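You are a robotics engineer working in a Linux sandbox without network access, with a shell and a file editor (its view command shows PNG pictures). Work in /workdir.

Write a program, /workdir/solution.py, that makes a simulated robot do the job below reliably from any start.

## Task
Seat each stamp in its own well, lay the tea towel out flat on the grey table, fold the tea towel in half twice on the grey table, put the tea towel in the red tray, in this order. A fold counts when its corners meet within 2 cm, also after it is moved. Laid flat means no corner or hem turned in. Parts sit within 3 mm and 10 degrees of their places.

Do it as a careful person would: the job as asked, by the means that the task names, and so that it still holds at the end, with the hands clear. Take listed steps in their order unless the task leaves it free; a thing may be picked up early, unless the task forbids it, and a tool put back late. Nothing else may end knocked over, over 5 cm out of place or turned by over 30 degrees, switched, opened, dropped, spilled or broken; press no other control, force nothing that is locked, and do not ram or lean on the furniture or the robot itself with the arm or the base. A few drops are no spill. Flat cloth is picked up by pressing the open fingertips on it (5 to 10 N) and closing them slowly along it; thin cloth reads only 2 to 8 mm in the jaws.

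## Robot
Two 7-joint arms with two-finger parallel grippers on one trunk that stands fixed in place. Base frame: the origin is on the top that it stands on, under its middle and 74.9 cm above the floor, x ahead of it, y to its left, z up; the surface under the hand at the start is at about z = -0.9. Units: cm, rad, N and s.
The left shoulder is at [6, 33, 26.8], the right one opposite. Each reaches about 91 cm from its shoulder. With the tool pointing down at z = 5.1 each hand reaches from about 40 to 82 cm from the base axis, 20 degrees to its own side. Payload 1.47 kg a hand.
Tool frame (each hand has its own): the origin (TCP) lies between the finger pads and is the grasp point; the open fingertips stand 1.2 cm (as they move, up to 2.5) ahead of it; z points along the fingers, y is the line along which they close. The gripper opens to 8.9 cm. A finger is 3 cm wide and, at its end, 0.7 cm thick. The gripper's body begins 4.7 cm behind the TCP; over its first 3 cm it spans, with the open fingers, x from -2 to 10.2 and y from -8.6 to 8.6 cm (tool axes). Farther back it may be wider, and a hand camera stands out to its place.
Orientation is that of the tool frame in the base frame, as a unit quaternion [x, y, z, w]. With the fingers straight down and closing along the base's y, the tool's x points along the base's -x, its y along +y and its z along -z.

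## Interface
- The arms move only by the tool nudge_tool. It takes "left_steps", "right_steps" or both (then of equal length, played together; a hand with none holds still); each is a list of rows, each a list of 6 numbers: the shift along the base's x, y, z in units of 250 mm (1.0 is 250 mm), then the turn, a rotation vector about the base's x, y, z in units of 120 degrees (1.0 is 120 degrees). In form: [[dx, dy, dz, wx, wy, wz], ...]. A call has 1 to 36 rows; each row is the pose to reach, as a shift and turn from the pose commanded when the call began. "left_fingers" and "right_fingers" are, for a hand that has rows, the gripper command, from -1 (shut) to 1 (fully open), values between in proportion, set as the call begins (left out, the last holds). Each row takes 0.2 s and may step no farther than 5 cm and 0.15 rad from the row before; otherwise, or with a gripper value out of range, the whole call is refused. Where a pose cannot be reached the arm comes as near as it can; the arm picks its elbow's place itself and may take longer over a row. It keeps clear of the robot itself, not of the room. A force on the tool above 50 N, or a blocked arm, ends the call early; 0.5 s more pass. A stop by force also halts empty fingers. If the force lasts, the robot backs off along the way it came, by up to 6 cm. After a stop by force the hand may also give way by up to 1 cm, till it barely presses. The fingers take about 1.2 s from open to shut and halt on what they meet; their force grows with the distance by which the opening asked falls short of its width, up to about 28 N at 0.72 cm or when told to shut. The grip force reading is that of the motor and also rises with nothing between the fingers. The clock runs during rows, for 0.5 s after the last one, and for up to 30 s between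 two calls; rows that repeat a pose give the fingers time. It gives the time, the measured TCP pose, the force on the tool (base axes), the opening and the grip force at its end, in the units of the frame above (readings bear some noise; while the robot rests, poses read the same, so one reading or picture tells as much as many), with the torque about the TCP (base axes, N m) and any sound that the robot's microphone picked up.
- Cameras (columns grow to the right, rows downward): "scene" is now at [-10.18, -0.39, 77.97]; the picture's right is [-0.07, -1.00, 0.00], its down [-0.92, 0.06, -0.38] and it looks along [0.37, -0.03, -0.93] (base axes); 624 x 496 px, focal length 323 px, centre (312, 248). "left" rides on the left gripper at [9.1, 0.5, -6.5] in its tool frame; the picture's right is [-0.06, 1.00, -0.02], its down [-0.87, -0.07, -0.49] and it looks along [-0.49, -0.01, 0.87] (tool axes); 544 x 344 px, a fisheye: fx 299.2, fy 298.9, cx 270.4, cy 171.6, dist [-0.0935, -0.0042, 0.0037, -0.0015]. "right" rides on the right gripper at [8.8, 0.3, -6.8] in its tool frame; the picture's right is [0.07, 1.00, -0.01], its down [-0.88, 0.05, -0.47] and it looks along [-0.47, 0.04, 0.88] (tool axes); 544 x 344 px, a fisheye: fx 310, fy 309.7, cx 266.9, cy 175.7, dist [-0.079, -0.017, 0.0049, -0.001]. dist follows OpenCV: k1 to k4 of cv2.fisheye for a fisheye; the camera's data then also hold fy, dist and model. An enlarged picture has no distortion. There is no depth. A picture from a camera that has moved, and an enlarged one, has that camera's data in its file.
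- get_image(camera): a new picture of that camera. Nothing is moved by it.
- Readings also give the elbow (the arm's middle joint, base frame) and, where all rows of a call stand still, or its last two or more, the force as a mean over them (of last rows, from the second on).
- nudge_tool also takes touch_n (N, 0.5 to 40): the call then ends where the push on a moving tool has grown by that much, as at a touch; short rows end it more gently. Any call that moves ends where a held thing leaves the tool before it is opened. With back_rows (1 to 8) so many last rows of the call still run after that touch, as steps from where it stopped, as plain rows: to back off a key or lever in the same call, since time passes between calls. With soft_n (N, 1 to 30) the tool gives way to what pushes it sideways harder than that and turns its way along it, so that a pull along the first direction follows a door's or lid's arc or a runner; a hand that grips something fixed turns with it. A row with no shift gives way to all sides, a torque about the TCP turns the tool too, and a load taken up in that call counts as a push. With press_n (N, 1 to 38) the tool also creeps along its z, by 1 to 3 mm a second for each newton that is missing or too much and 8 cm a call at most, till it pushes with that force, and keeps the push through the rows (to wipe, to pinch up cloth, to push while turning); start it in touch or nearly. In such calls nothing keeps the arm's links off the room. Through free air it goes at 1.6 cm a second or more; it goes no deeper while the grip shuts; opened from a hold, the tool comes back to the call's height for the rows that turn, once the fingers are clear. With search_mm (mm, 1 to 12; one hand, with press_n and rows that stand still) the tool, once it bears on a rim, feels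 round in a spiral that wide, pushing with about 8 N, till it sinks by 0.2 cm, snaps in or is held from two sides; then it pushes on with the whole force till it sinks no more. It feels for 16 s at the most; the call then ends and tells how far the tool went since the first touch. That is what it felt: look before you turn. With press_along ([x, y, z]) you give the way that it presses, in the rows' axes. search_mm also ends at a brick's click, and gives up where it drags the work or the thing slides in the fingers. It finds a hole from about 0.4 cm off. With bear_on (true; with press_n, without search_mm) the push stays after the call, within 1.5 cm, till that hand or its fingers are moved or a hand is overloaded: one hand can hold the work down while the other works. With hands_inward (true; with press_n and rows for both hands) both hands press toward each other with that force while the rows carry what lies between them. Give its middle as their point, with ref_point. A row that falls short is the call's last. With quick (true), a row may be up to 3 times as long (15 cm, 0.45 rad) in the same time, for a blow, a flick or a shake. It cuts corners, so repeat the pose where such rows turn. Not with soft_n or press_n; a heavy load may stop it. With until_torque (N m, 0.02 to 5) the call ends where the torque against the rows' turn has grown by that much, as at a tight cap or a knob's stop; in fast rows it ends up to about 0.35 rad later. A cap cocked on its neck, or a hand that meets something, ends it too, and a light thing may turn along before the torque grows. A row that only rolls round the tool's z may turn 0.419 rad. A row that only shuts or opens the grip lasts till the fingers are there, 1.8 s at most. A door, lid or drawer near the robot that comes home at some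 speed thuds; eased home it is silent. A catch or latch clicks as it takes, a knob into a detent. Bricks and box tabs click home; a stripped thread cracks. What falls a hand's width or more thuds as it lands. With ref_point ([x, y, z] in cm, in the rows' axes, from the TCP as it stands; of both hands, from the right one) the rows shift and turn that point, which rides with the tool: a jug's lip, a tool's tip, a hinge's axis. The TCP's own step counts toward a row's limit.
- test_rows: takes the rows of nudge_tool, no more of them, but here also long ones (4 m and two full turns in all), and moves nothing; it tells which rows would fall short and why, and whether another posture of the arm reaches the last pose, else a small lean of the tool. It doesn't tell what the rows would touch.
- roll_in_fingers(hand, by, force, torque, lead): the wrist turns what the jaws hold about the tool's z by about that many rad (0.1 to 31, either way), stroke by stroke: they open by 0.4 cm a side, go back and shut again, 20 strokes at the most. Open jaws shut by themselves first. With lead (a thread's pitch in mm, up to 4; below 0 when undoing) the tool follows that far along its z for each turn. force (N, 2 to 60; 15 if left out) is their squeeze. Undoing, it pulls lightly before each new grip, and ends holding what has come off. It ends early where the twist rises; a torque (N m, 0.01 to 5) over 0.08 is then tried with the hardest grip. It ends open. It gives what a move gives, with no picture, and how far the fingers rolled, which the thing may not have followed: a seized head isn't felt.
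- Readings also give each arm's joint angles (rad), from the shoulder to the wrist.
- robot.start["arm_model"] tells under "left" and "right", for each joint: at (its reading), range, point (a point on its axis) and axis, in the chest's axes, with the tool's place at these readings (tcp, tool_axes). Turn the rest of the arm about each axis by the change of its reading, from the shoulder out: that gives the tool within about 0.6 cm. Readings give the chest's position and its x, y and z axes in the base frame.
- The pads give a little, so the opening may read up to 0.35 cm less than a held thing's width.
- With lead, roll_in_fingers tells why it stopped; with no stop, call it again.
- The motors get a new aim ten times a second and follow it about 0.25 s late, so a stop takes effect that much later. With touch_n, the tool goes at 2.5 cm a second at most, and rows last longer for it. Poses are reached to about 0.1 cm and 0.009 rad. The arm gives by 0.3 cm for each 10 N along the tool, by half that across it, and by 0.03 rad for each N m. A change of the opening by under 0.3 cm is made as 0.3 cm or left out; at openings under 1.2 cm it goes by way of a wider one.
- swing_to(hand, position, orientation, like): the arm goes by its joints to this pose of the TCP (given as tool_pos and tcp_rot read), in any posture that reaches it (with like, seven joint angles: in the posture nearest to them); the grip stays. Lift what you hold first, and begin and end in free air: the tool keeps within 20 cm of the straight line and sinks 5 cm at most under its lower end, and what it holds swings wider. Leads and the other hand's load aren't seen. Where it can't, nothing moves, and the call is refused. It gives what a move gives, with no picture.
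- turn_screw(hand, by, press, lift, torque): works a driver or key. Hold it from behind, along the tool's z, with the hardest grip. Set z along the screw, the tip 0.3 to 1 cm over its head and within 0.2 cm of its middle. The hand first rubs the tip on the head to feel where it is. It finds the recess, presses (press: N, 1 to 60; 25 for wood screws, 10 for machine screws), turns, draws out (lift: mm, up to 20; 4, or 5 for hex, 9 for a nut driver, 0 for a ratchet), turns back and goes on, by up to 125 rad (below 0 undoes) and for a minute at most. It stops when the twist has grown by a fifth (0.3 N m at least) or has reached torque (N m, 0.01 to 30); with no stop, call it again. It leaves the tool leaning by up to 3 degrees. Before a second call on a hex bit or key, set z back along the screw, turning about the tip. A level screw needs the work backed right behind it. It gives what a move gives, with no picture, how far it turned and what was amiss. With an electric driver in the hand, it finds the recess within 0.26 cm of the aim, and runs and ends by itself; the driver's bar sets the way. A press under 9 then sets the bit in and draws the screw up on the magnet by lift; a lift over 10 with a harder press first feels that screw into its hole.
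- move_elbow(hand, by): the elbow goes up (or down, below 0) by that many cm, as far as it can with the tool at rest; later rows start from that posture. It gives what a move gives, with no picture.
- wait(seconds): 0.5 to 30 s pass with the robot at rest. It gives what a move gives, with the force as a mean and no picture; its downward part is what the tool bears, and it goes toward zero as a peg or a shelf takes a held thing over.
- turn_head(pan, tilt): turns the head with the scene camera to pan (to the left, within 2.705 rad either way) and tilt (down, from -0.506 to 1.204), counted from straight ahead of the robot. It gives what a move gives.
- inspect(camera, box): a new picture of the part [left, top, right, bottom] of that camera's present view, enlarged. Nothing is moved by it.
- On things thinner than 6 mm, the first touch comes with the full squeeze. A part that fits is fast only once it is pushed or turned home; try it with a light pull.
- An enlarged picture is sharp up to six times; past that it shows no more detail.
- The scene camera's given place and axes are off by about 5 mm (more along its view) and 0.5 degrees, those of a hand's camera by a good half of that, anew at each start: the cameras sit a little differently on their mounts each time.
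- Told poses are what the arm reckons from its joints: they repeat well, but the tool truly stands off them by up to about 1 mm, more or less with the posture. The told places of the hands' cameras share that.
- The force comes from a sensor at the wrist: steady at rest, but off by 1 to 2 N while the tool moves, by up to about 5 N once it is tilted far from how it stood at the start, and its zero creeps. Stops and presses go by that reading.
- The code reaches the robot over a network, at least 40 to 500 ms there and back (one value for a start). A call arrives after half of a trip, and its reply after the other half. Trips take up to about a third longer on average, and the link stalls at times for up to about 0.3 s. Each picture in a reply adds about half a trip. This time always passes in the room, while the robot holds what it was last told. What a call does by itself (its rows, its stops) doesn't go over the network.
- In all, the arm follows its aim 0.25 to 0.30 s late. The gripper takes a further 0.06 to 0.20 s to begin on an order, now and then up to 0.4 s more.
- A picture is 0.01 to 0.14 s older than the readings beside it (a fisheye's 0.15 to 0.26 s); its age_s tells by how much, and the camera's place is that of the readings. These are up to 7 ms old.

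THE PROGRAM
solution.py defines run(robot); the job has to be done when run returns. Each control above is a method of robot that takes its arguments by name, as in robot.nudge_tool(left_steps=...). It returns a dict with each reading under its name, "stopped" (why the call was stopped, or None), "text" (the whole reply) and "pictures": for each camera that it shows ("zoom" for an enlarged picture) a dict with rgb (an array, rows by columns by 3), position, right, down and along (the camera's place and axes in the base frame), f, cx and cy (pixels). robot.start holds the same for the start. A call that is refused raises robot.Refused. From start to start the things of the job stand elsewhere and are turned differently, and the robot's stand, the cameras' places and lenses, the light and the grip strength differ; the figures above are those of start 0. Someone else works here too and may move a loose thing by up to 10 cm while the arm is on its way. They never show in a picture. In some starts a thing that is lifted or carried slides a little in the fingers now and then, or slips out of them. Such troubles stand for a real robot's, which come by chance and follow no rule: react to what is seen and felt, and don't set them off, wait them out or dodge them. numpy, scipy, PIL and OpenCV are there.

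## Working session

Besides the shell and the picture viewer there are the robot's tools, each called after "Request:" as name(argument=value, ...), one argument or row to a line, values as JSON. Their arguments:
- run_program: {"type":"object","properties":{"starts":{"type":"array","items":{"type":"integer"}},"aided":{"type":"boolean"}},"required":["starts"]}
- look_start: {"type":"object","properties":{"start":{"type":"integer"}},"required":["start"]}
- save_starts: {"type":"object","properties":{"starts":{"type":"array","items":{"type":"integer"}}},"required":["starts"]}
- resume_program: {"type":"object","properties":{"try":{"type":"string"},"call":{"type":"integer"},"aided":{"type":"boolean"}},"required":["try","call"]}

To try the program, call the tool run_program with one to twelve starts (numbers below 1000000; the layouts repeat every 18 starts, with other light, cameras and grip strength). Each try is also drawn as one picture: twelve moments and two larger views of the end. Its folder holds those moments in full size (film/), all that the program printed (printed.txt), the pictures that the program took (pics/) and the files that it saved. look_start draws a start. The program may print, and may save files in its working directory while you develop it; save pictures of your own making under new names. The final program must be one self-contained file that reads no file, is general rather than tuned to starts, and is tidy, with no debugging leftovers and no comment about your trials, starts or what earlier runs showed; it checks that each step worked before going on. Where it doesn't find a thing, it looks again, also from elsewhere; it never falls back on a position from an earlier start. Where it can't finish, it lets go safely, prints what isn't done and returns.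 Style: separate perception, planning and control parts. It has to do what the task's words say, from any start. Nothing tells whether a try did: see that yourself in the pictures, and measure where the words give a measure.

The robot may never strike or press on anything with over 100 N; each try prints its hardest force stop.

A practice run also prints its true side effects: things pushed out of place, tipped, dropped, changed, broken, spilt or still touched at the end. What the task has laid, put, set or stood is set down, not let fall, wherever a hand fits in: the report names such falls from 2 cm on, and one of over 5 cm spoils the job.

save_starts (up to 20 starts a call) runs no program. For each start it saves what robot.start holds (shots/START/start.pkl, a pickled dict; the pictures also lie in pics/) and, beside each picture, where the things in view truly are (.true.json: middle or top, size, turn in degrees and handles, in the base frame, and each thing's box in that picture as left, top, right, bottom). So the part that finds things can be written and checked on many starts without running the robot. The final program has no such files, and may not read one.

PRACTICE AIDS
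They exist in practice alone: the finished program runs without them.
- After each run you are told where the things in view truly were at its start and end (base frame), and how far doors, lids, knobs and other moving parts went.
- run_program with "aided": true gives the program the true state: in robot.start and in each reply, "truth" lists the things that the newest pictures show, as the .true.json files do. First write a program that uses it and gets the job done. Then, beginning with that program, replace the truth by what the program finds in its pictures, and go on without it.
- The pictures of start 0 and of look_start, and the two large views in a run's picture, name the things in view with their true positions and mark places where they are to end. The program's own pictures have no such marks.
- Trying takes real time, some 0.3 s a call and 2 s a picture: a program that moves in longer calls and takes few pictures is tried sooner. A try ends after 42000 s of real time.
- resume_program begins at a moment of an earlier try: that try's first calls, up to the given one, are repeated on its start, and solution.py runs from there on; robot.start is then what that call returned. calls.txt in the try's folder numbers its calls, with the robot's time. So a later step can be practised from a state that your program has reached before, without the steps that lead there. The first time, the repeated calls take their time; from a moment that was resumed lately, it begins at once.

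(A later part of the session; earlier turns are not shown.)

View /workdir/out/m.png

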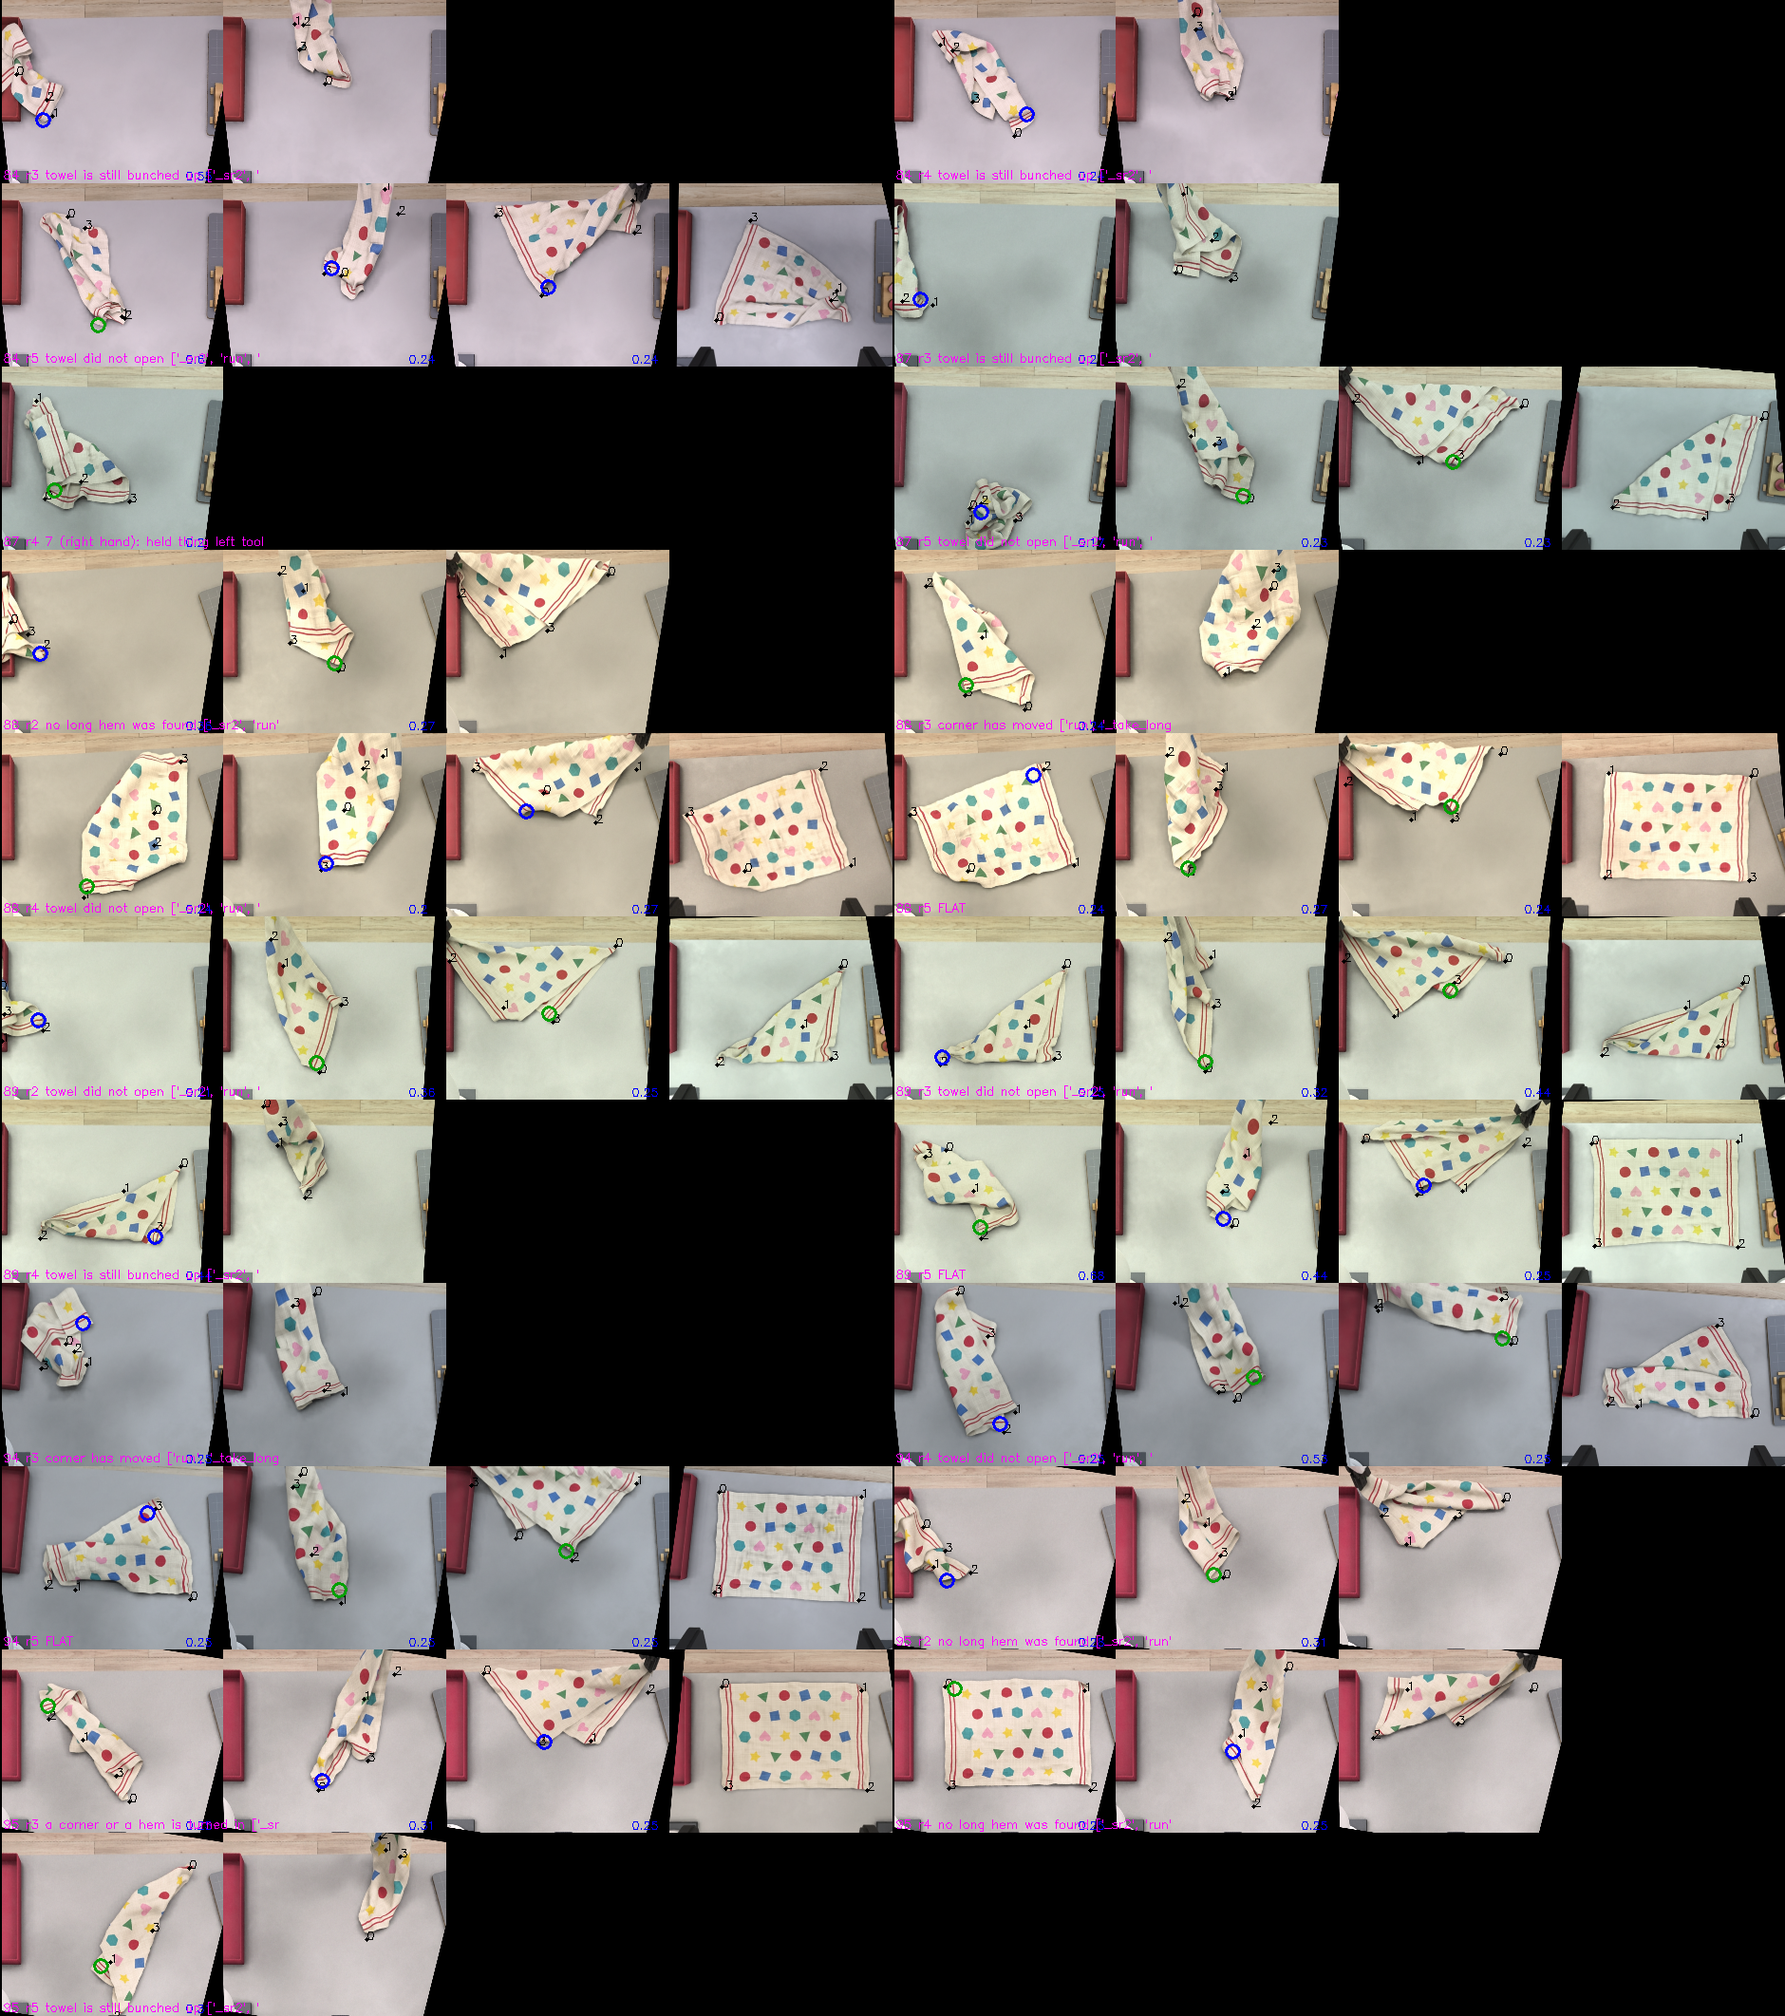

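```bash
cd /workdir; wc -l src/*.py; cat src/i_towel.py
```

```text
   329 src/a_base.py
   264 src/b_see.py
   278 src/c_stamps.py
   223 src/d_towel.py
    89 src/f_plan.py
   143 src/g_plan.py
   290 src/h_job.py
   550 src/i_towel.py
    55 src/z_run.py
  2221 total
# ======================================================================================
# The job: the tray and the towel
# ======================================================================================

WIDE_PINCH = 4.5      # an opening that gathers all the layers under the fingers
NARROW_PINCH = 3.4    # one that takes the top layer alone
FINGER_WIDTH = 3.0
EDGE_GAP = 1.4        # between the table's edge and a hem that is to be scooped up
HEM_REACH = 2.6       # let go, a scooped hem comes to lie so far beyond the fingertips


class Tray:
    """Slides the tray out of the towel's way and home again, with the left hand."""

    HAND = "left"

    def __init__(self, bench):
        self.bench, self.arms = bench, bench.arms
        self.home = None
        self.box = None       # its outline, as last seen
        self.plan = None      # of its inside
        self.load = None      # the outline of what lay in it then

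    def find(self):
        """Its outline, as the hand's camera sees it."""
        self.bench.park()
        rough = find_tray(self.bench.cameras.plan("scene", self.bench.over((42, 30), 0), np.array([27, 34]), 0.2))
        for target in ([rough.centre] if rough else []) + [(42, 36), (42, 20)]:
            target = self.bench.over(target, 0)
            self.arms.move({self.HAND: viewpoint(self.HAND, target, 46, 0.36)}, opening=FULL_OPENING)
            plan = self.bench.cameras.plan(self.HAND, target, np.array([24, 30]), 0.15)
            box = find_tray(plan)
            if box:
                box = self.box = box.lengthwise(0.0)
                self.plan = Plan(plan.view, self.bench.over(box.centre, 1.5), 20, 0.1, plan.grey, False)
                self.load = load_of(box, self.plan)
                return box
        raise Setback("the tray was not found")

    def make_room(self, up_to):
        """Slide it to the left along the table's far edge, so that its right wall stands at that y."""
        table, box = self.bench.table, self.find()
        self.home = self.home or box
        y = min(up_to, table.point(0.5, 1)[1] - 4 - box.size[1]) + box.size[1] / 2
        return self._slide(box, np.array([table.edge(1).x_at(y) - 2 - box.size[0] / 2, y]), table.yaw)

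    def present(self):
        """Slide it to where both hands reach into it."""
        return self._slide(self.find(), np.array([41.0, 24.0]), self.bench.table.yaw)

    def put_back(self):
        if self.home:
            self._slide(self.find(), self.home.centre, self.home.yaw)

    def _slide(self, box, centre, yaw):
        """Take the tray by the middle of its right wall and slide it. Gives where it then stands."""
        arms, hand, over, grip = self.arms, self.HAND, self.bench.over, (0, -0.98)
        for _ in range(4):
            way = [box._replace(centre=box.centre + share * (centre - box.centre), yaw=box.yaw + share * (yaw - box.yaw))
                   for share in (0.25, 0.5, 0.75, 1.0)]
            if norm(way[-1].corners() - box.corners()).max() < 2:
                return box
            with suppress(Setback):
                arms.move({hand: [Pose(over(box.point(*grip), z), box.yaw) for z in (12, 6.2)]}, opening=2.8)
                if not arms.shift([hand], -2.1 * UP, step=0.5, touch_n=5):
                    arms.stay([hand], 0)
                    arms.move({hand: [Pose(over(stop.point(*grip), 4.1), stop.yaw) for stop in way]}, step=2)
            arms.stay([hand], 2.5)
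            arms.shift([hand], 10 * UP)
            box = self.find()
        raise Setback("the tray does not slide")


class Towel:
    """Ways to see and to handle the towel, in a lane between the board and the tray."""

    def __init__(self, bench, tray):
        self.bench, self.arms, self.cameras, self.over, self.tray = bench, bench.arms, bench.cameras, bench.over, tray
        self.lane = max(bench.board.corners()[:, 1].max() + TOWEL_LENGTH / 2 + 3.5, 0.0)
        self.edge = bench.table.edge(1).x_at(self.lane)
        self.released = np.array([self.edge, self.lane])      # where the fingers last let go of it
        self.plan = None      # in which it was last measured

    def spot(self, back, left=0.0):
        """The point so far back from the table's far edge, and to the left of the lane's middle."""
        table = self.bench.table
        return (table.edge(1).x_at(self.lane), self.lane) + turned((-back, left + 20 * table.yaw), table.yaw)

    def outline(self, plan, flat=False, convex=False):
        on_table = self.bench.table.depth(plan.xy) > (0.2 if flat else 1.0)
        mask = towel_mask(plan, on_table & (self.bench.board.depth(plan.xy) < 0), self.tray.box, convex)
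        if plan.area(mask) < 8:
            raise Setback("the towel is not in sight")
        return plan.outline(plan.closed(mask, 1.0 if flat else 0.6))

    def look(self, plan=None):
        """The towel's outline and its corners, in that plan or else as the head sees them."""
        plan = plan or self.cameras.plan("scene", self.over((37, self.lane + 2), 0), np.array([29, 33]), 0.125)
        outline = self.outline(plan)
        return outline, find_corners(plan, outline)

    def from_above(self):
        self.bench.park()
        above = viewpoint("right", self.over(self.spot(21), 0), 52, 0.36, 0.0, (0.36, 0))
        self.arms.move({"right": above}, opening=FULL_OPENING)
        return self.cameras.plan("right", self.over(self.spot(21), 0.3), np.array([27, 28]), 0.1)

    def measure(self):
        """See the flat or folded towel and the table's edge."""
        self.plan = self.from_above()
        self.bench.table = with_edge_of(self.bench.table, find_table(self.plan))
        return fit_sheet(self.outline(self.plan, flat=True, convex=True))

    def pair(self, middle, height, span, across=np.pi / 2, yaws=(0.0, 0.0), lean=(0.0, 0.0)):
        """Poses for both hands; across is the heading from the right to the left one, and yaws count from it."""
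        return {hand: Pose(self.over(middle + SIDE[hand] * span / 2 * direction(across), height), across + yaw, lean)
                for hand, yaw in zip(HANDS, yaws)}

    def through(self, *pairs, **options):
        return self.arms.move({hand: [pair[hand] for pair in pairs] for hand in HANDS}, **options)

    def holds(self, hand):
        return hand in self.arms.gripping and self.arms.opening(hand) > 0.04

    def check(self, hands=HANDS):
        if not all(self.holds(hand) for hand in hands):
            raise Setback("the towel is not in the fingers")

    def carry(self, *pairs, step=3.0):
        self.through(*pairs, step=step)
        self.check()

    def press_on(self, hands, force):
        for _ in range(6):
            self.arms.stay(hands, rows=4, press_n=force)
            if all(self.arms.force(hand)[2] > 0.4 * force for hand in hands):
                return
        raise Setback("the fingers do not reach the towel")

    def pinch(self, hands):
        """Press the open fingertips on the cloth, close them along it and lift. Tells whether it is held."""
        self.arms.stay(hands, rows=3, press_n=10)
        self.arms.stay(hands, 1.25, press_n=10)
        self.arms.stay(hands, 0.65)
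        return self.shut_and_lift(hands)

    def shut_and_lift(self, hands):
        arms = self.arms
        with suppress(Setback):
            arms.shift(hands, 0.3 * UP, opening=0)
            arms.stay(hands, 0, rows=2)
            arms.shift(hands, 1.5 * UP, step=1)
        return all(self.holds(hand) and arms.opening(hand) > 0.14 for hand in hands)

    def unpinch(self, hands):
        """Open the fingers while they press, which draws the pinched ridge flat again."""
        self.released = np.mean([self.arms.position(hand)[:2] for hand in hands], 0)
        self.arms.stay(hands, rows=2, press_n=5)
        self.arms.stay(hands, 3.0, press_n=5)
        self.arms.stay(hands, 6.0, rows=2, press_n=5)

    def sweep(self, hands, outward):
        """One finger pins the cloth while the other, as they open, strokes it in that direction."""
        self.press_on(hands, 4)
        for opening in (2.85, 4.45, 6.05):
            self.arms.shift(hands, 0.8 * outward, step=0.4, opening=opening, press_n=4)
        self.arms.shift(hands, 7 * UP, step=2)

    def hang(self, hand):
        """Raise the hand until the towel hangs free over the near end of the lane."""
        arms, side = self.arms, SIDE[hand]
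        rise = self.over(arms.position(hand), max(12.0, arms.position(hand)[2]))
        arms.move({hand: [Pose(rise), Pose(self.over((30, self.lane), 38)),
                          Pose(self.over((18, self.lane - 4 * side), 55), -1.7 * side)]}, step=4)
        arms.stay([hand], rows=3)
        self.check([hand])

    def set_down(self, hand):
        """Trail what the hand holds along the lane, so that its lowest corner comes to lie free."""
        arms, side = self.arms, SIDE[hand]
        with suppress(Setback):
            self.hang(hand)
            end = Pose(self.over((self.edge - 6, self.lane + 21 * side), 4.0))
            arms.move({hand: [arms.shifted(hand, -8 * UP), end]}, step=3)
        with suppress(Setback):
            self.check([hand])
            place = np.clip(arms.position(hand)[:2], (22, self.lane - 21), (self.edge - 6, self.lane + 21))
            arms.go(hand, self.over(place, 4.0), step=3)
            self.unpinch([hand])

    def let_go(self):
        """Put down whatever is held and park the hands. Of two that hold on, the first opens where it is."""
        arms = self.arms
        for hand in sorted(HANDS, key=lambda hand: (self.holds(hand), arms.position(hand)[0])):
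            if self.holds(hand) and not self.holds(OTHER[hand]):
                self.set_down(hand)
            with suppress(Setback):
                arms.stay([hand], max(4.5, arms.opening(hand)))
                arms.shift([hand], max(0.0, 14 - arms.position(hand)[2]) * UP, step=3)
                self.bench.park([hand], 48)


class Spreading(Towel):
    """Lays the towel out flat: by the two corners of a long hem it is drawn over the table's edge."""

    handled = False       # whether it may lie in folds from an earlier go

    def run(self, handled):
        self.handled = handled
        self.tray.make_room(self.lane + TOWEL_LENGTH / 2 + 6.5)
        self.bench.park()
        self._take_long_hem()
        self._lay_down()
        return self._smooth()

    def _abreast(self, x, height, span, yaws=(0.0, 0.0), lean=0.0, aside=0.0):
        """The hands on either side of the lane, in line with the table's edge."""
        return self.pair(self.spot(self.edge - x, aside), height, span, np.pi / 2 + self.bench.table.yaw,
                         np.subtract(yaws, np.pi / 2), (lean, 0.0))

    def _take_long_hem(self):
        """Get hold of one corner, and fan the towel out so that its neighbour on a long hem comes free."""
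        first = first_corner(*self.look(), self.released)
        if not first.true:
            first = first_corner(*self.look(self.from_above()), self.released)
            self.bench.park()
        hand, other, side = first.hand, OTHER[first.hand], SIDE[first.hand]
        if side * (first.tip[1] - self.lane) < -14:
            self.bench.park([other], 48)
        self._take(hand, first, NARROW_PINCH if self.handled and first.true else WIDE_PINCH)
        tail, least = self._hang_out(hand) if self.handled or not first.true else self._turn_heap(hand)
        end = far_end(*self.look(), tail, hand, self.arms.position(hand)[:2])
        if norm(end.tip - self.arms.position(hand)[:2]) < least:
            raise Setback("the towel is still bunched up")
        twist = np.pi if end.outward[0] > -0.3 else 0.0
        self._take(other, end, twist=twist)
        self._fan_out(hand, np.array([-0.63, np.pi / 2 - twist])[::side] * side)
        second = partner(*self.look(), hand, self.arms.position(hand)[:2])
        if second is None:
            raise Setback("no long hem was found")
        self._take(other, second)

    def _take(self, hand, corner, narrowest=WIDE_PINCH, twist=0.0):
        """Look at the corner from close by and pinch it."""
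        def pose(height):
            place, yaw = corner_grip(corner)
            return Pose(self.over(place, height), yaw + twist)

        for opening in np.linspace(narrowest, WIDE_PINCH + 0.9, 4):
            self.arms.move({hand: pose(13)}, opening=opening)
            plan = self.cameras.plan(hand, self.over(corner.tip, 0.1), 10, 0.08)
            corner = seen_again(corner, plan, self.outline(plan))
            if corner is None:
                raise Setback("the corner has moved")
            self.arms.move({hand: pose(tip_ahead(opening) + 0.7)}, step=3)
            if self.pinch([hand]):
                return
        raise Setback("the towel cannot be pinched")

    def _turn_heap(self, hand):
        """Drag the held corner round to the hand's own side. Gives the far end's direction and least distance."""
        side = SIDE[hand]
        self.arms.move({hand: [Pose(self.over((21, self.lane + 10 * side), 7), 0.4 * side),
                               Pose(self.over((31, self.lane + 23 * side), 9), -0.1 * side)]}, step=3)
        self.check([hand])
        return (1.0, -0.5 * side), 16

    def _hang_out(self, hand):
        """Let the towel hang and trail it along the lane. Gives the same."""
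        side = SIDE[hand]
        self.hang(hand)
        self.arms.go(hand, self.over((58, self.lane + 14 * side), 22), -1.7 * side, step=3)
        self.check([hand])
        return (-1.0, -0.4 * side), 27

    def _fan_out(self, hand, yaws):
        """Stretch the towel between the hands and drag it broadside on; then only that hand holds on."""
        def hold(x, height, lean=0.0):
            return self._abreast(x, height, span, yaws, lean, 2 + 3 * SIDE[hand])

        span, other = self._stretch(36, 32, yaws, 47, -0.2) - 1.5, OTHER[hand]
        self.carry(hold(22, 36, -0.4), step=2)
        self.arms.stay(HANDS, rows=3)
        self.carry(hold(34, 23, -0.3), hold(self.edge - 5, 9), step=2.5)
        self.arms.go(other, self.over(self.arms.position(other), 4.5))
        self.arms.stay([other], 6.0)
        self.arms.shift([other], 10 * UP, step=3)
        self.bench.park([other])

    def _stretch(self, x, height, yaws, most, lean=0.0):
        """Raise both hands, swing them round to the sides of the lane and draw the towel taut. Gives their span."""
        self.arms.move({hand: Pose(self.over(self.arms.position(hand), 16)) for hand in HANDS}, step=3.5)
        span, (left, right) = max(self.arms.span(), 24), (self.arms.position(hand)[:2] for hand in HANDS)
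        halfway = self.pair((left + right) / 4 + (x / 2, self.lane / 2), (16 + height) / 2, span,
                            heading(unit(left - right) + (0, 1)), np.subtract(yaws, np.pi / 2), (lean / 2, 0.0))
        self.carry(halfway, self._abreast(x, height, span, yaws, lean), step=3.5)
        self.through(self._abreast(x, height, max(most, span), yaws, lean), step=0.3, touch_n=2.5)
        self.check()
        return self.arms.span()

    def _lay_down(self):
        def hold(x, height, lean=0.0):
            return self._abreast(x, height, span, lean=lean)

        span = self._stretch(48, 37, (0.0, 0.0), TOWEL_LENGTH + 1) - 0.7
        if not TOWEL_LENGTH - 12 < span < TOWEL_LENGTH - 0.5:
            raise Setback("this is not a long hem")
        end = self.edge - TOWEL_WIDTH - 2
        self.carry(hold(self.edge + 3, 36, 0.3), hold(self.edge + 3, 19, 0.3), step=2)
        self.carry(hold(self.edge - 12, 10), hold(end - 1.5, 6), hold(end + 0.5, 3.2), step=2.2)
        self.unpinch(HANDS)
        self.arms.shift(HANDS, np.array([-1.5, 0, 0]), step=0.5, press_n=4)
        self.arms.shift(HANDS, 6 * UP, step=3)

    def _smooth(self):
        """Stroke the wrinkles out, pull the towel square, and see that nothing is turned in."""
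        sheet = self.measure()
        for attempt in range(6):
            if sheet.lacking.max() > 11 or sheet.gaps.max() > 4:
                raise Setback("the towel did not open")
            strokes = (hem_strokes(sheet) if attempt < 3 else []) or squaring_strokes(sheet)
            if not strokes:
                break
            for left, right, by in strokes:
                self._pull(sheet.inside(left), sheet.inside(right), by)
            sheet = self.measure()
        for _ in range(2):
            if sheet.gaps.max() > 0.85:
                for corner in np.flatnonzero(sheet.gaps > 0.85):
                    self._iron(sheet, corner)
                sheet = self.measure()
        if not (lies_flat(sheet) and all(stripes_at(self.plan, sheet, corner, corner ^ 1) > 0.55 for corner in range(4))):
            raise Setback("a corner or a hem is turned in")
        return sheet

    def _pull(self, left, right, by):
        """Press the fingertips on two points of the towel and slide them apart."""
        arms, points, aside = self.arms, dict(zip(HANDS, (left, right))), self._abreast(38, 14, 44)
        near, far = sorted(HANDS, key=lambda hand: points[hand][0])
        yaws = {near: 1.3 * SIDE[near] * (abs(left[1] - right[1]) < 20), far: 0.0}
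        self.through(aside, opening=1.5)
        for hand in (near, far):
            arms.go(hand, self.over(points[hand], 7), yaws[hand])
        arms.move({hand: Pose(self.over(points[hand], 3.0), yaws[hand]) for hand in HANDS}, step=3)
        arms.stay(HANDS, rows=2, press_n=4)
        arms.move({hand: arms.shifted(hand, at(SIDE[hand] * by * unit(left - right), 0)) for hand in HANDS},
                  step=0.4, press_n=4)
        for hand in (far, near):
            arms.move({hand: [arms.shifted(hand, 5 * UP), aside[hand]]})

    def _iron(self, sheet, corner):
        """Flatten a ridge or a tip that stands up at a corner. The hand leans a little onto its inner finger."""
        hand, outward, lean = HANDS[corner // 2], unit(sheet.corners[corner] - sheet.inside(corner)), 0.025
        place, yaw = sheet.inside(corner, 1.9), wrap(heading(outward) + np.pi / 2, np.pi)
        self.through(self._abreast(38, 14, 44), opening=1.25)
        self.arms.move({hand: [Pose(self.over(place, z), yaw, lean * outward) for z in (7, 3.0)]}, step=3.5)
        self.sweep([hand], at(outward, lean))


class Folding(Towel):
    """Folds the towel and carries it. All its layers are taken at once, by scooping them up at the table's edge."""

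    def first_fold(self, flat):
        self._fold(FLAT, flat, HANDS)
        return self._crease(HALVED, FLAT.scoop, print_row_shows)

    def second_fold(self, half):
        self._fold(HALVED, half, ["left"])
        return self._crease(QUARTERED, HALVED.scoop, stripes_show)

    def put_in_tray(self, packet):
        """Turn the folded towel round, take it by its open end and lay it into the tray."""
        arms, scoop = self.arms, QUARTERED.scoop
        self.bench.park()
        self._slide(QUARTERED, packet.rolled(2))
        tray = self.tray.present()
        self._take_far_edge(QUARTERED, self.measure())
        span = norm(self._tips("left") - self._tips("right"))
        arms.move({hand: scoop.way(hand, self._tips(hand), self.bench.table.yaw, PEELING) for hand in HANDS}, step=2)
        feet = {hand: self.over(tray.point(1, 0) + turned((-6.2, SIDE[hand] * span / 2), tray.yaw), TRAY_FLOOR) for hand in HANDS}
        for stops in (LAYING[:1], LAYING[1:]):
            arms.move({hand: scoop.way(hand, feet[hand], tray.yaw, stops) for hand in HANDS}, step=1.5)
            arms.stay(HANDS, rows=3)
            self.check()
        self._release(scoop, tray.yaw, OFF_THE_LOAD)
        self._pat(scoop, tray.yaw, {hand: feet[hand] + at(1.5 * direction(tray.yaw), QUARTERED.height) for hand in HANDS})
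        self._check_load()

    def take_from_tray(self):
        """Bring a towel that landed badly in the tray back onto the table."""
        self.tray.find()
        if self.tray.load:
            self.arms.move({"left": [Pose(self.over(self.tray.load.centre, z), 0.0) for z in (14, 4.4)]}, 3, WIDE_PINCH)
            self.press_on(["left"], 6)
            if self.pinch(["left"]):
                self.arms.move({"left": [Pose(self.over(point, 42)) for point in (self.tray.load.centre, self.spot(22))]}, 3)
            self.let_go()

    def _check_load(self):
        self.tray.find()
        load = self.tray.load
        if not (load and np.abs(load.size - QUARTERED.size - 0.7).max() < 2.8
                and stripes_show(self.tray.plan, Sheet(load.corners(), np.zeros(4), 0.0).rolled(2))):
            raise Setback("the towel does not lie folded in the tray")

    @staticmethod
    def _in_shape(stage, sheet):
        sheet = stage.facing(sheet)
        if sheet is None:
            raise Setback("the towel's corners do not meet")
        return sheet

    def _tips(self, hand):
        return self.arms.position(hand) + tip_ahead(self.arms.opening(hand)) * self.arms.axes(hand)[:, 2]

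    def _goal(self, stage):
        """Where the middle of the towel's far edge has to lie."""
        return self.spot(EDGE_GAP, 0 if stage is FLAT else -self.lane)

    def _fold(self, stage, sheet, guides):
        """Lay the far hem onto the near one, in line with the corners that the guiding hands see.

        The hem is carried taut, or its middle would droop backward, and is eased just before it lands.
        """
        def swing(part, ease):
            ways = {hand: turned(self._inset(hand, near[hand]) - starts[hand][:2], -yaw) for hand in HANDS}
            aside = np.mean([ways[hand][1] for hand in guides])
            feet = {hand: starts[hand] + at(turned((ways[hand][0] + HEM_REACH, aside - SIDE[hand] * ease), yaw), 0)
                    for hand in HANDS}
            arms.move({hand: scoop.folding_arc(hand, starts[hand], feet[hand], yaw)[part] for hand in HANDS}, step=2)
            self.check()

        scoop, near = self._take_far_edge(stage, sheet)
        arms, yaw, give = self.arms, self.bench.table.yaw, 0.006 * stage.size[1]
        arms.move({hand: arms.shifted(hand, at(turned((0, 5 * give * SIDE[hand]), yaw), 0)) for hand in HANDS},
                  step=0.1, touch_n=1.8)
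        starts = {hand: self.over(self._tips(hand), 0.5 + 1.7 * stage.height) for hand in HANDS}
        for part in (slice(8), slice(8, 11)):
            swing(part, give)
            near.update(self._corners_seen(stage, near, -1))
        swing(slice(11, None), 1.6 * give)
        self._lay_lip(scoop, yaw, self._release(scoop, yaw, OFF_THE_FOLD))

    def _crease(self, stage, scoop, hem_shows):
        """See that the new fold has come out well, and press both its ends flat."""
        sheet = self.measure()
        self._in_shape(stage, sheet)
        if not hem_shows(self.plan, sheet):
            raise Setback("the hem lies turned back")
        self.bench.park()
        self._pat(scoop, sheet.yaw, {hand: self.over(sheet.inside(corner, 1.3), stage.height) for hand, corner in zip(HANDS, (0, 3))})
        return self._in_shape(stage, self.measure())

    def _pat(self, scoop, yaw, points):
        self.arms.move({hand: scoop.way(hand, points[hand], yaw, ((0, 6, 0), (0, 0.3, 0))) for hand in HANDS}, 3, 1.25)
        self.press_on(HANDS, 6)
        self.arms.shift(HANDS, 6 * UP, step=3)

    def _take_far_edge(self, stage, sheet):
        """Bring the towel to the table's edge and scoop it up there.

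        Gives the scoop and, for each hand, where the near corner on its side then lies.
        """
        for _ in range(5):
            sheet, edge, yaw = self._in_shape(stage, sheet), self.bench.table.edge(1), self.bench.table.yaw
            far = dict(zip(HANDS, sheet.corners[[0, 3]]))
            self.bench.park()
            if max(abs(edge.distance(far[hand]) - EDGE_GAP) for hand in HANDS) > 0.6 or norm(sheet.point(1, 0) - self._goal(stage)) > 3:
                self._slide(stage, sheet)
            else:
                scoop = stage.scoop.within_reach({hand: self.over(edge.foot(self._inset(hand, far[hand]), 0.35), 0) for hand in HANDS}, yaw)
                self._astride(scoop, far, 6)
                far = self._corners_seen(stage, far, 1)
                if len(far) == len(HANDS):
                    behind = np.clip(edge.distance(list(far.values())) - EDGE_GAP, -1.0, 1.3)
                    scoop = scoop._replace(lip=scoop.lip + behind.mean())
                    self._astride(scoop, far, 5)
                    self._astride(scoop, far, stage.height + 0.2)
                    drawn = sheet._replace(corners=sheet.corners - (EDGE_GAP + scoop.lip) * edge.normal)
                    if self._scoop(scoop):
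                        return scoop, dict(zip(HANDS, drawn.corners[1:3]))
                    self.arms.stay(HANDS, 6.5)
                    self.arms.shift(HANDS, 6 * UP, step=2)
                    self.bench.park()
                    self._slide(stage, drawn)
            sheet = self.measure()
        raise Setback("the towel does not come to the table's edge")

    def _corners_seen(self, stage, expected, end):
        """Those of the far (1) or near (-1) corners that the hands' cameras find near where they are expected."""
        seen = {}
        for hand in HANDS:
            with suppress(Setback):
                plan = self.cameras.plan(hand, self.over(expected[hand], 0.7 * stage.height), 9, 0.06)
                seen[hand] = corner_near(self.outline(plan, flat=True), expected[hand],
                                         turned(np.diag((end, SIDE[hand])), self.bench.table.yaw))
        return {hand: corner for hand, corner in seen.items() if corner is not None}

    def _slide(self, stage, sheet):
        """Press the spread fingertips on the towel and move it as a whole, until its far edge lies along the table's."""
        def route(hand, shares, z):
            return [Pose(at(middle + share * shift + turned(points[hand] - middle, share * turn), z), sheet.yaw + share * turn)
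                    for share in shares]

        arms, opening, middle = self.arms, 7.0, sheet.point(0, 0)
        points = {hand: sheet.point(*place) for hand, place in stage.presses.items()}
        turn = wrap(self.bench.table.yaw - sheet.yaw - 0.8) + 0.8
        shift = self._goal(stage) - turned(sheet.point(1, 0) - middle, turn) - middle
        arms.move({hand: route(hand, [0], self.bench.z + 10) for hand in points}, opening=opening)
        arms.move({hand: route(hand, [0], self.bench.z + tip_ahead(opening) + 0.9) for hand in points}, step=3)
        self.press_on(points, 4)
        shares = np.linspace(0, 1, 2 + int(abs(turn) / 0.12))[1:]
        arms.move({hand: route(hand, shares, arms.position(hand)[2]) for hand in points}, step=1.5, press_n=4)
        arms.shift(points, 6 * UP, step=3)

    def _inset(self, hand, corner):
        return corner + turned((0, -SIDE[hand] * FINGER_WIDTH / 2), self.bench.table.yaw)

    def _astride(self, scoop, corners, height):
        table = self.bench.table
        hems = {hand: self.over(table.edge(1).foot(self._inset(hand, corners[hand]), EDGE_GAP), height) for hand in HANDS}
        self.arms.move({hand: scoop.astride(hand, hems[hand], table.yaw) for hand in HANDS}, 3, scoop.opening)

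    def _scoop(self, scoop):
        """The near finger draws the hem over the table's edge, and the far one turns it up between the pads.

        The far one keeps close to the edge, so that no layer can sag into the gap.
        """
        arms, edge = self.arms, self.bench.table.edge(1)
        self.press_on(HANDS, 5)
        for width, gap in zip(np.linspace(scoop.opening, 1.25, 6)[1:], (0.4, 0.35, 0.3, 0.25, 0.1)):
            inside = width / 2 * np.cos(scoop.lean) - gap
            arms.move({hand: arms.shifted(hand, at((inside - edge.distance(self._tips(hand))) * edge.normal, 0))
                       for hand in HANDS}, 0.4, width, press_n=5)
        return self.shut_and_lift(HANDS)

    def _release(self, scoop, yaw, stops):
        """Open wide and leave so that the rear fingers brush the upturned hem down. Gives where they held it."""
        feet = {hand: self._tips(hand) for hand in HANDS}
        self.arms.stay(HANDS, 2.5)
        self.arms.move({hand: scoop.way(hand, feet[hand], yaw, stops, 6.5) for hand in HANDS}, 1.0, 6.5)
        return feet

    def _lay_lip(self, scoop, yaw, feet):
        """Stroke the hem that the fingers held at those points flat."""
        lean = 0.08
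        for up, step in ((4.5, 2), (-0.2, 1.5)):
            self.arms.move({hand: scoop.pose(hand, feet[hand] + at(turned((3.0, 0.3 * SIDE[hand]), yaw), up), yaw, lean)
                            for hand in HANDS}, step, 1.25)
        self.sweep(HANDS, at(-direction(yaw), lean))
```

```bash
cd /workdir; cat src/z_run.py; cat src/g_plan.py
```

```text
# ======================================================================================
# The job as a whole
# ======================================================================================

STEPS = ("seat the stamps", "lay the towel out flat", "fold it once", "fold it again", "put it in the tray")
TROUBLES = (Setback, ValueError, IndexError, cv2.error)      # a picture that shows too little can make a fit fail


class Job:
    """Takes the steps in their order and keeps track of those that stand done."""

    def __init__(self, robot):
        self.bench = Bench(robot)
        self.stamps, self.tray = Stamps(self.bench), Tray(self.bench)
        self.done = []

    def work(self):
        self.bench.get_to_know()
        self.stamps.run()
        self.done = [STEPS[0]]
        spreading, folding = Spreading(self.bench, self.tray), Folding(self.bench, self.tray)
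        for attempt in range(12):
            try:
                sheet = spreading.run(handled=attempt > 0)
                self.done.append(STEPS[1])
                for name, step in zip(STEPS[2:], (folding.first_fold, folding.second_fold, folding.put_in_tray)):
                    sheet = step(sheet)
                    self.done.append(name)
                return
            except TROUBLES as trouble:
                print(f"Starting over with the towel: {trouble}.")
            del self.done[1:]
            folding.let_go()
            with suppress(*TROUBLES):
                folding.take_from_tray()
        raise Setback("the towel could not be folded and put away")

    def check_stamps(self):
        """See that the stamps still sit in their wells."""
        if self.done:
            self.done.remove(STEPS[0])
            self.stamps.run()
            self.done.append(STEPS[0])


def run(robot):
    job = Job(robot)
    for part in (job.work, job.tray.put_back, job.check_stamps, job.bench.park):
        try:
            part()
        except TROUBLES as trouble:
            print(f"Gave up: {trouble}.")
    undone = [step for step in STEPS if step not in job.done]
    print(f"Not done: {', '.join(undone)}." if undone else "All steps are done.")
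def loose_end(outline, tip):
    """A point of the outline where the towel can be taken, be it a corner or not."""
    inward = unit(outline[norm(outline - tip) < 6].mean(0) - tip)
    return Corner(tip, turned(inward, 0.7), turned(inward, -0.7), 0.0)


def first_corner(outline, corners, tried):
    """The corner to begin with, or else the heap's nearest end.

    Best is one whose short hem lies free, within easy reach and away from the place that was tried last.
    """
    def worth(corner):
        hem = corner.tip + np.outer(np.arange(4, 25, 4), corner.short)
        free = norm(outline - hem[:, None]).min(1).max() < 3
        far = norm(reach_lean(corner.hand, at(corner.tip, 0)))
        return min(corner.score, 0.88) + 0.08 * free + 0.003 * norm(corner.tip - tried) - far

    return max((corner for corner in corners if corner.true), key=worth,
               default=loose_end(outline, outline[outline[:, 0].argmin()]))


def far_end(outline, corners, toward, hand, held):
    """The corner diagonally across from the one in the hand, or else the end that lies farthest in that direction."""
    tips = [corner.tip for corner in corners if corner.true and corner.hand == hand
            and norm(corner.tip - held) > 25 and unit(corner.tip - held) @ corner.outward > 0.6]
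    return loose_end(outline, max(tips or outline, key=lambda tip: (min(norm(tip - held), 22), tip @ toward)))


def partner(outline, corners, hand, held):
    """The tip of the fanned-out towel that shares its long hem with the corner in the hand, or None."""
    def fits(corner, least=24):
        way = held - corner.tip
        return least < norm(way) < TOWEL_LENGTH and way[0] > 8 and unit(way) @ corner.long > 0.6

    other = OTHER[hand]
    corners = [corner.suited_to(other) for corner in corners if corner.hand == other or not corner.true]
    outermost = loose_end(outline, outline[np.argmin(outline @ (2, SIDE[hand]))]).suited_to(other)
    best = max(filter(fits, corners), key=lambda corner: (corner.true, -corner.tip[0]),
               default=outermost if fits(outermost, 28) else None)
    return best and best._replace(score=1.0)


def corner_grip(corner):
    """Where to pinch and with what yaw: at a true corner the fingers close along the long hem."""
    if not corner.true:
        return corner.tip - 3.3 * corner.outward, heading(-corner.outward)
    inward = turned(corner.long, SIDE[corner.hand] * np.pi / 2)
    return corner.tip + 3.1 * corner.long + 1.7 * inward, heading(inward)


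def hem_strokes(sheet):
    """For each hem that is not straight yet: the corners for the left and the right hand, and how far to pull."""
    hems = ((1, 0), (1, 2), (3, 2), (0, 3))
    return [(*hems[i], 0.5 + sheet.lacking[i] / 2) for i in np.argsort(sheet.lacking) if sheet.lacking[i] > 1.0]


def squaring_strokes(sheet):
    """The pull along the shorter diagonal, if the towel lies askew."""
    diagonal = (1, 3) if sheet.skew > 0 else (0, 2)
    return [(*diagonal, 0.4 + 0.32 * abs(sheet.skew))] if abs(sheet.skew) > 0.9 else []


def lies_flat(sheet):
    """Its edges are straight and in proportion, and the cloth fills all four corners."""
    scale = sheet.size[1] / TOWEL_LENGTH
    misfit = np.abs(sheet.sides - scale * np.tile((TOWEL_WIDTH, TOWEL_LENGTH), 2)).max()
    return 0.93 < scale < 1.1 and misfit < 1.8 and sheet.gaps.max() < 1.3 and sheet.dent < 1.5


class Scoop(namedtuple("Scoop", "lean lip splay descent")):
    """How the fingers take a hem at the table's edge.

    The hand leans outward, so that its far finger reaches under the hem, and lip cm of cloth come to
    stand between the pads. Hands that are close together stand back to back and splay apart.
    In a fold the hem comes down at the slope descent: steeper, it draws the fold too far; flatter, it drags the towel.
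    """

    @property
    def opening(self):
        return (self.lip + 2.5) / np.cos(self.lean)

    def axes(self, hand, ahead, lean):
        """The fingers close along the heading ahead; leant, the far one reaches lower."""
        inward = ahead - SIDE[hand] * np.pi / 2
        return leaning(-lean * direction(ahead)) @ tool_axes(inward + np.pi * (self.splay > 0), self.splay * direction(inward))

    def pose(self, hand, tips, ahead, lean=0.0, opening=0.0):
        axes = self.axes(hand, ahead, lean)
        return exact_pose(hand, tips - tip_ahead(opening) * axes[:, 2], axes)

    def within_reach(self, tips, ahead):
        """The same scoop, leaning no more than the arms' length allows at those points."""
        for lean in np.linspace(self.lean, 0.3, 25):
            if all(arm_stretch(hand, tips[hand], self.axes(hand, ahead, lean)[:, 2]) < LONGEST_STRETCH for hand in tips):
                break
        return self._replace(lean=lean)

    def astride(self, hand, hem, ahead):
        """The pose with the near fingertip on the cloth behind that point of the hem."""
        half = self.opening / 2
        to_middle = at((half * np.cos(self.lean) - self.lip) * direction(ahead), -half * np.sin(self.lean))
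        return self.pose(hand, hem + to_middle, ahead, self.lean, self.opening)

    def folding_arc(self, hand, start, goal, ahead):
        """The way of the held hem over the fold."""
        poses = []
        for angle in np.linspace(0, np.pi, 13)[1:]:
            left = (1 + np.cos(angle)) / 2
            tips = goal + left * (start - goal) + min(0.36 * np.sin(angle), self.descent * left) * norm(goal - start) * UP
            poses.append(self.pose(hand, tips, ahead, self.lean * max(0.0, 1 - angle)))
        return poses

    def way(self, hand, origin, ahead, stops, opening=0.0):
        """Poses for stops that each tell how far ahead of origin, how far above it, and the lean."""
        return [self.pose(hand, origin + at(forward * direction(ahead), up), ahead, lean, opening) for forward, up, lean in stops]


class Stage(namedtuple("Stage", "size slack height presses scoop")):
    """How the towel lies at the table's edge when flat, folded once or folded twice.

    size is its depth and breadth, slack by how much a poor fold may enlarge them, and height that of
    its top layer. presses tell where the hands slide it, in fractions of the half extents.
    """

    def facing(self, sheet, ahead=0.6):
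        """The sheet with the edge that is to be taken as its far one, or None if it is out of shape."""
        def fits(one):
            excess = one.sides - np.tile(self.size, 2)
            return (excess > -2.5).all() and (excess < np.tile(self.slack, 2)).all() and one.gaps.max() < 2.6

        return max(filter(fits, map(sheet.rolled, range(4))), key=lambda one: np.cos(one.yaw - ahead), default=None)


FLAT = Stage((TOWEL_WIDTH, TOWEL_LENGTH), (3, 3), 0.3, {"left": (0.85, 0.76), "right": (0.85, -0.76)}, Scoop(0.45, 2.2, 0.0, 1.6))
HALVED = Stage((TOWEL_LENGTH, TOWEL_WIDTH / 2), (2.6, 1.5), 0.6, {"left": (0.78, 0), "right": (-0.78, 0)}, Scoop(0.48, 2.4, 0.12, 0.95))
QUARTERED = Stage((TOWEL_LENGTH / 2, TOWEL_WIDTH / 2), (1.9, 2.4), 1.1, {"left": (0.1, 0)}, Scoop(0.52, 3.7, 0.12, None))

PEELING = ((-1, 5, 0.35), (-4, 11, 0.3), (-9, 16, 0.25), (-14, 20, 0.2), (-16, 25, 0.2))
LAYING = ((-18, 25, 0.3), (-18, 21, 0.3), (-16, 18, 0.3), (-10, 14, 0.3), (-5, 9, 0.3), (-1.5, 4, 0.25), (0, 1.6, 0.25))
OFF_THE_FOLD = ((-1.6, 0.7, 0.15), (-4.5, 1.1, 0.25), (-4.5, 5.0, 0.15))
OFF_THE_LOAD = ((1.6, 1.1, -0.2), (5.8, 1.2, -0.2), (5.8, 5.4, -0.2))
```

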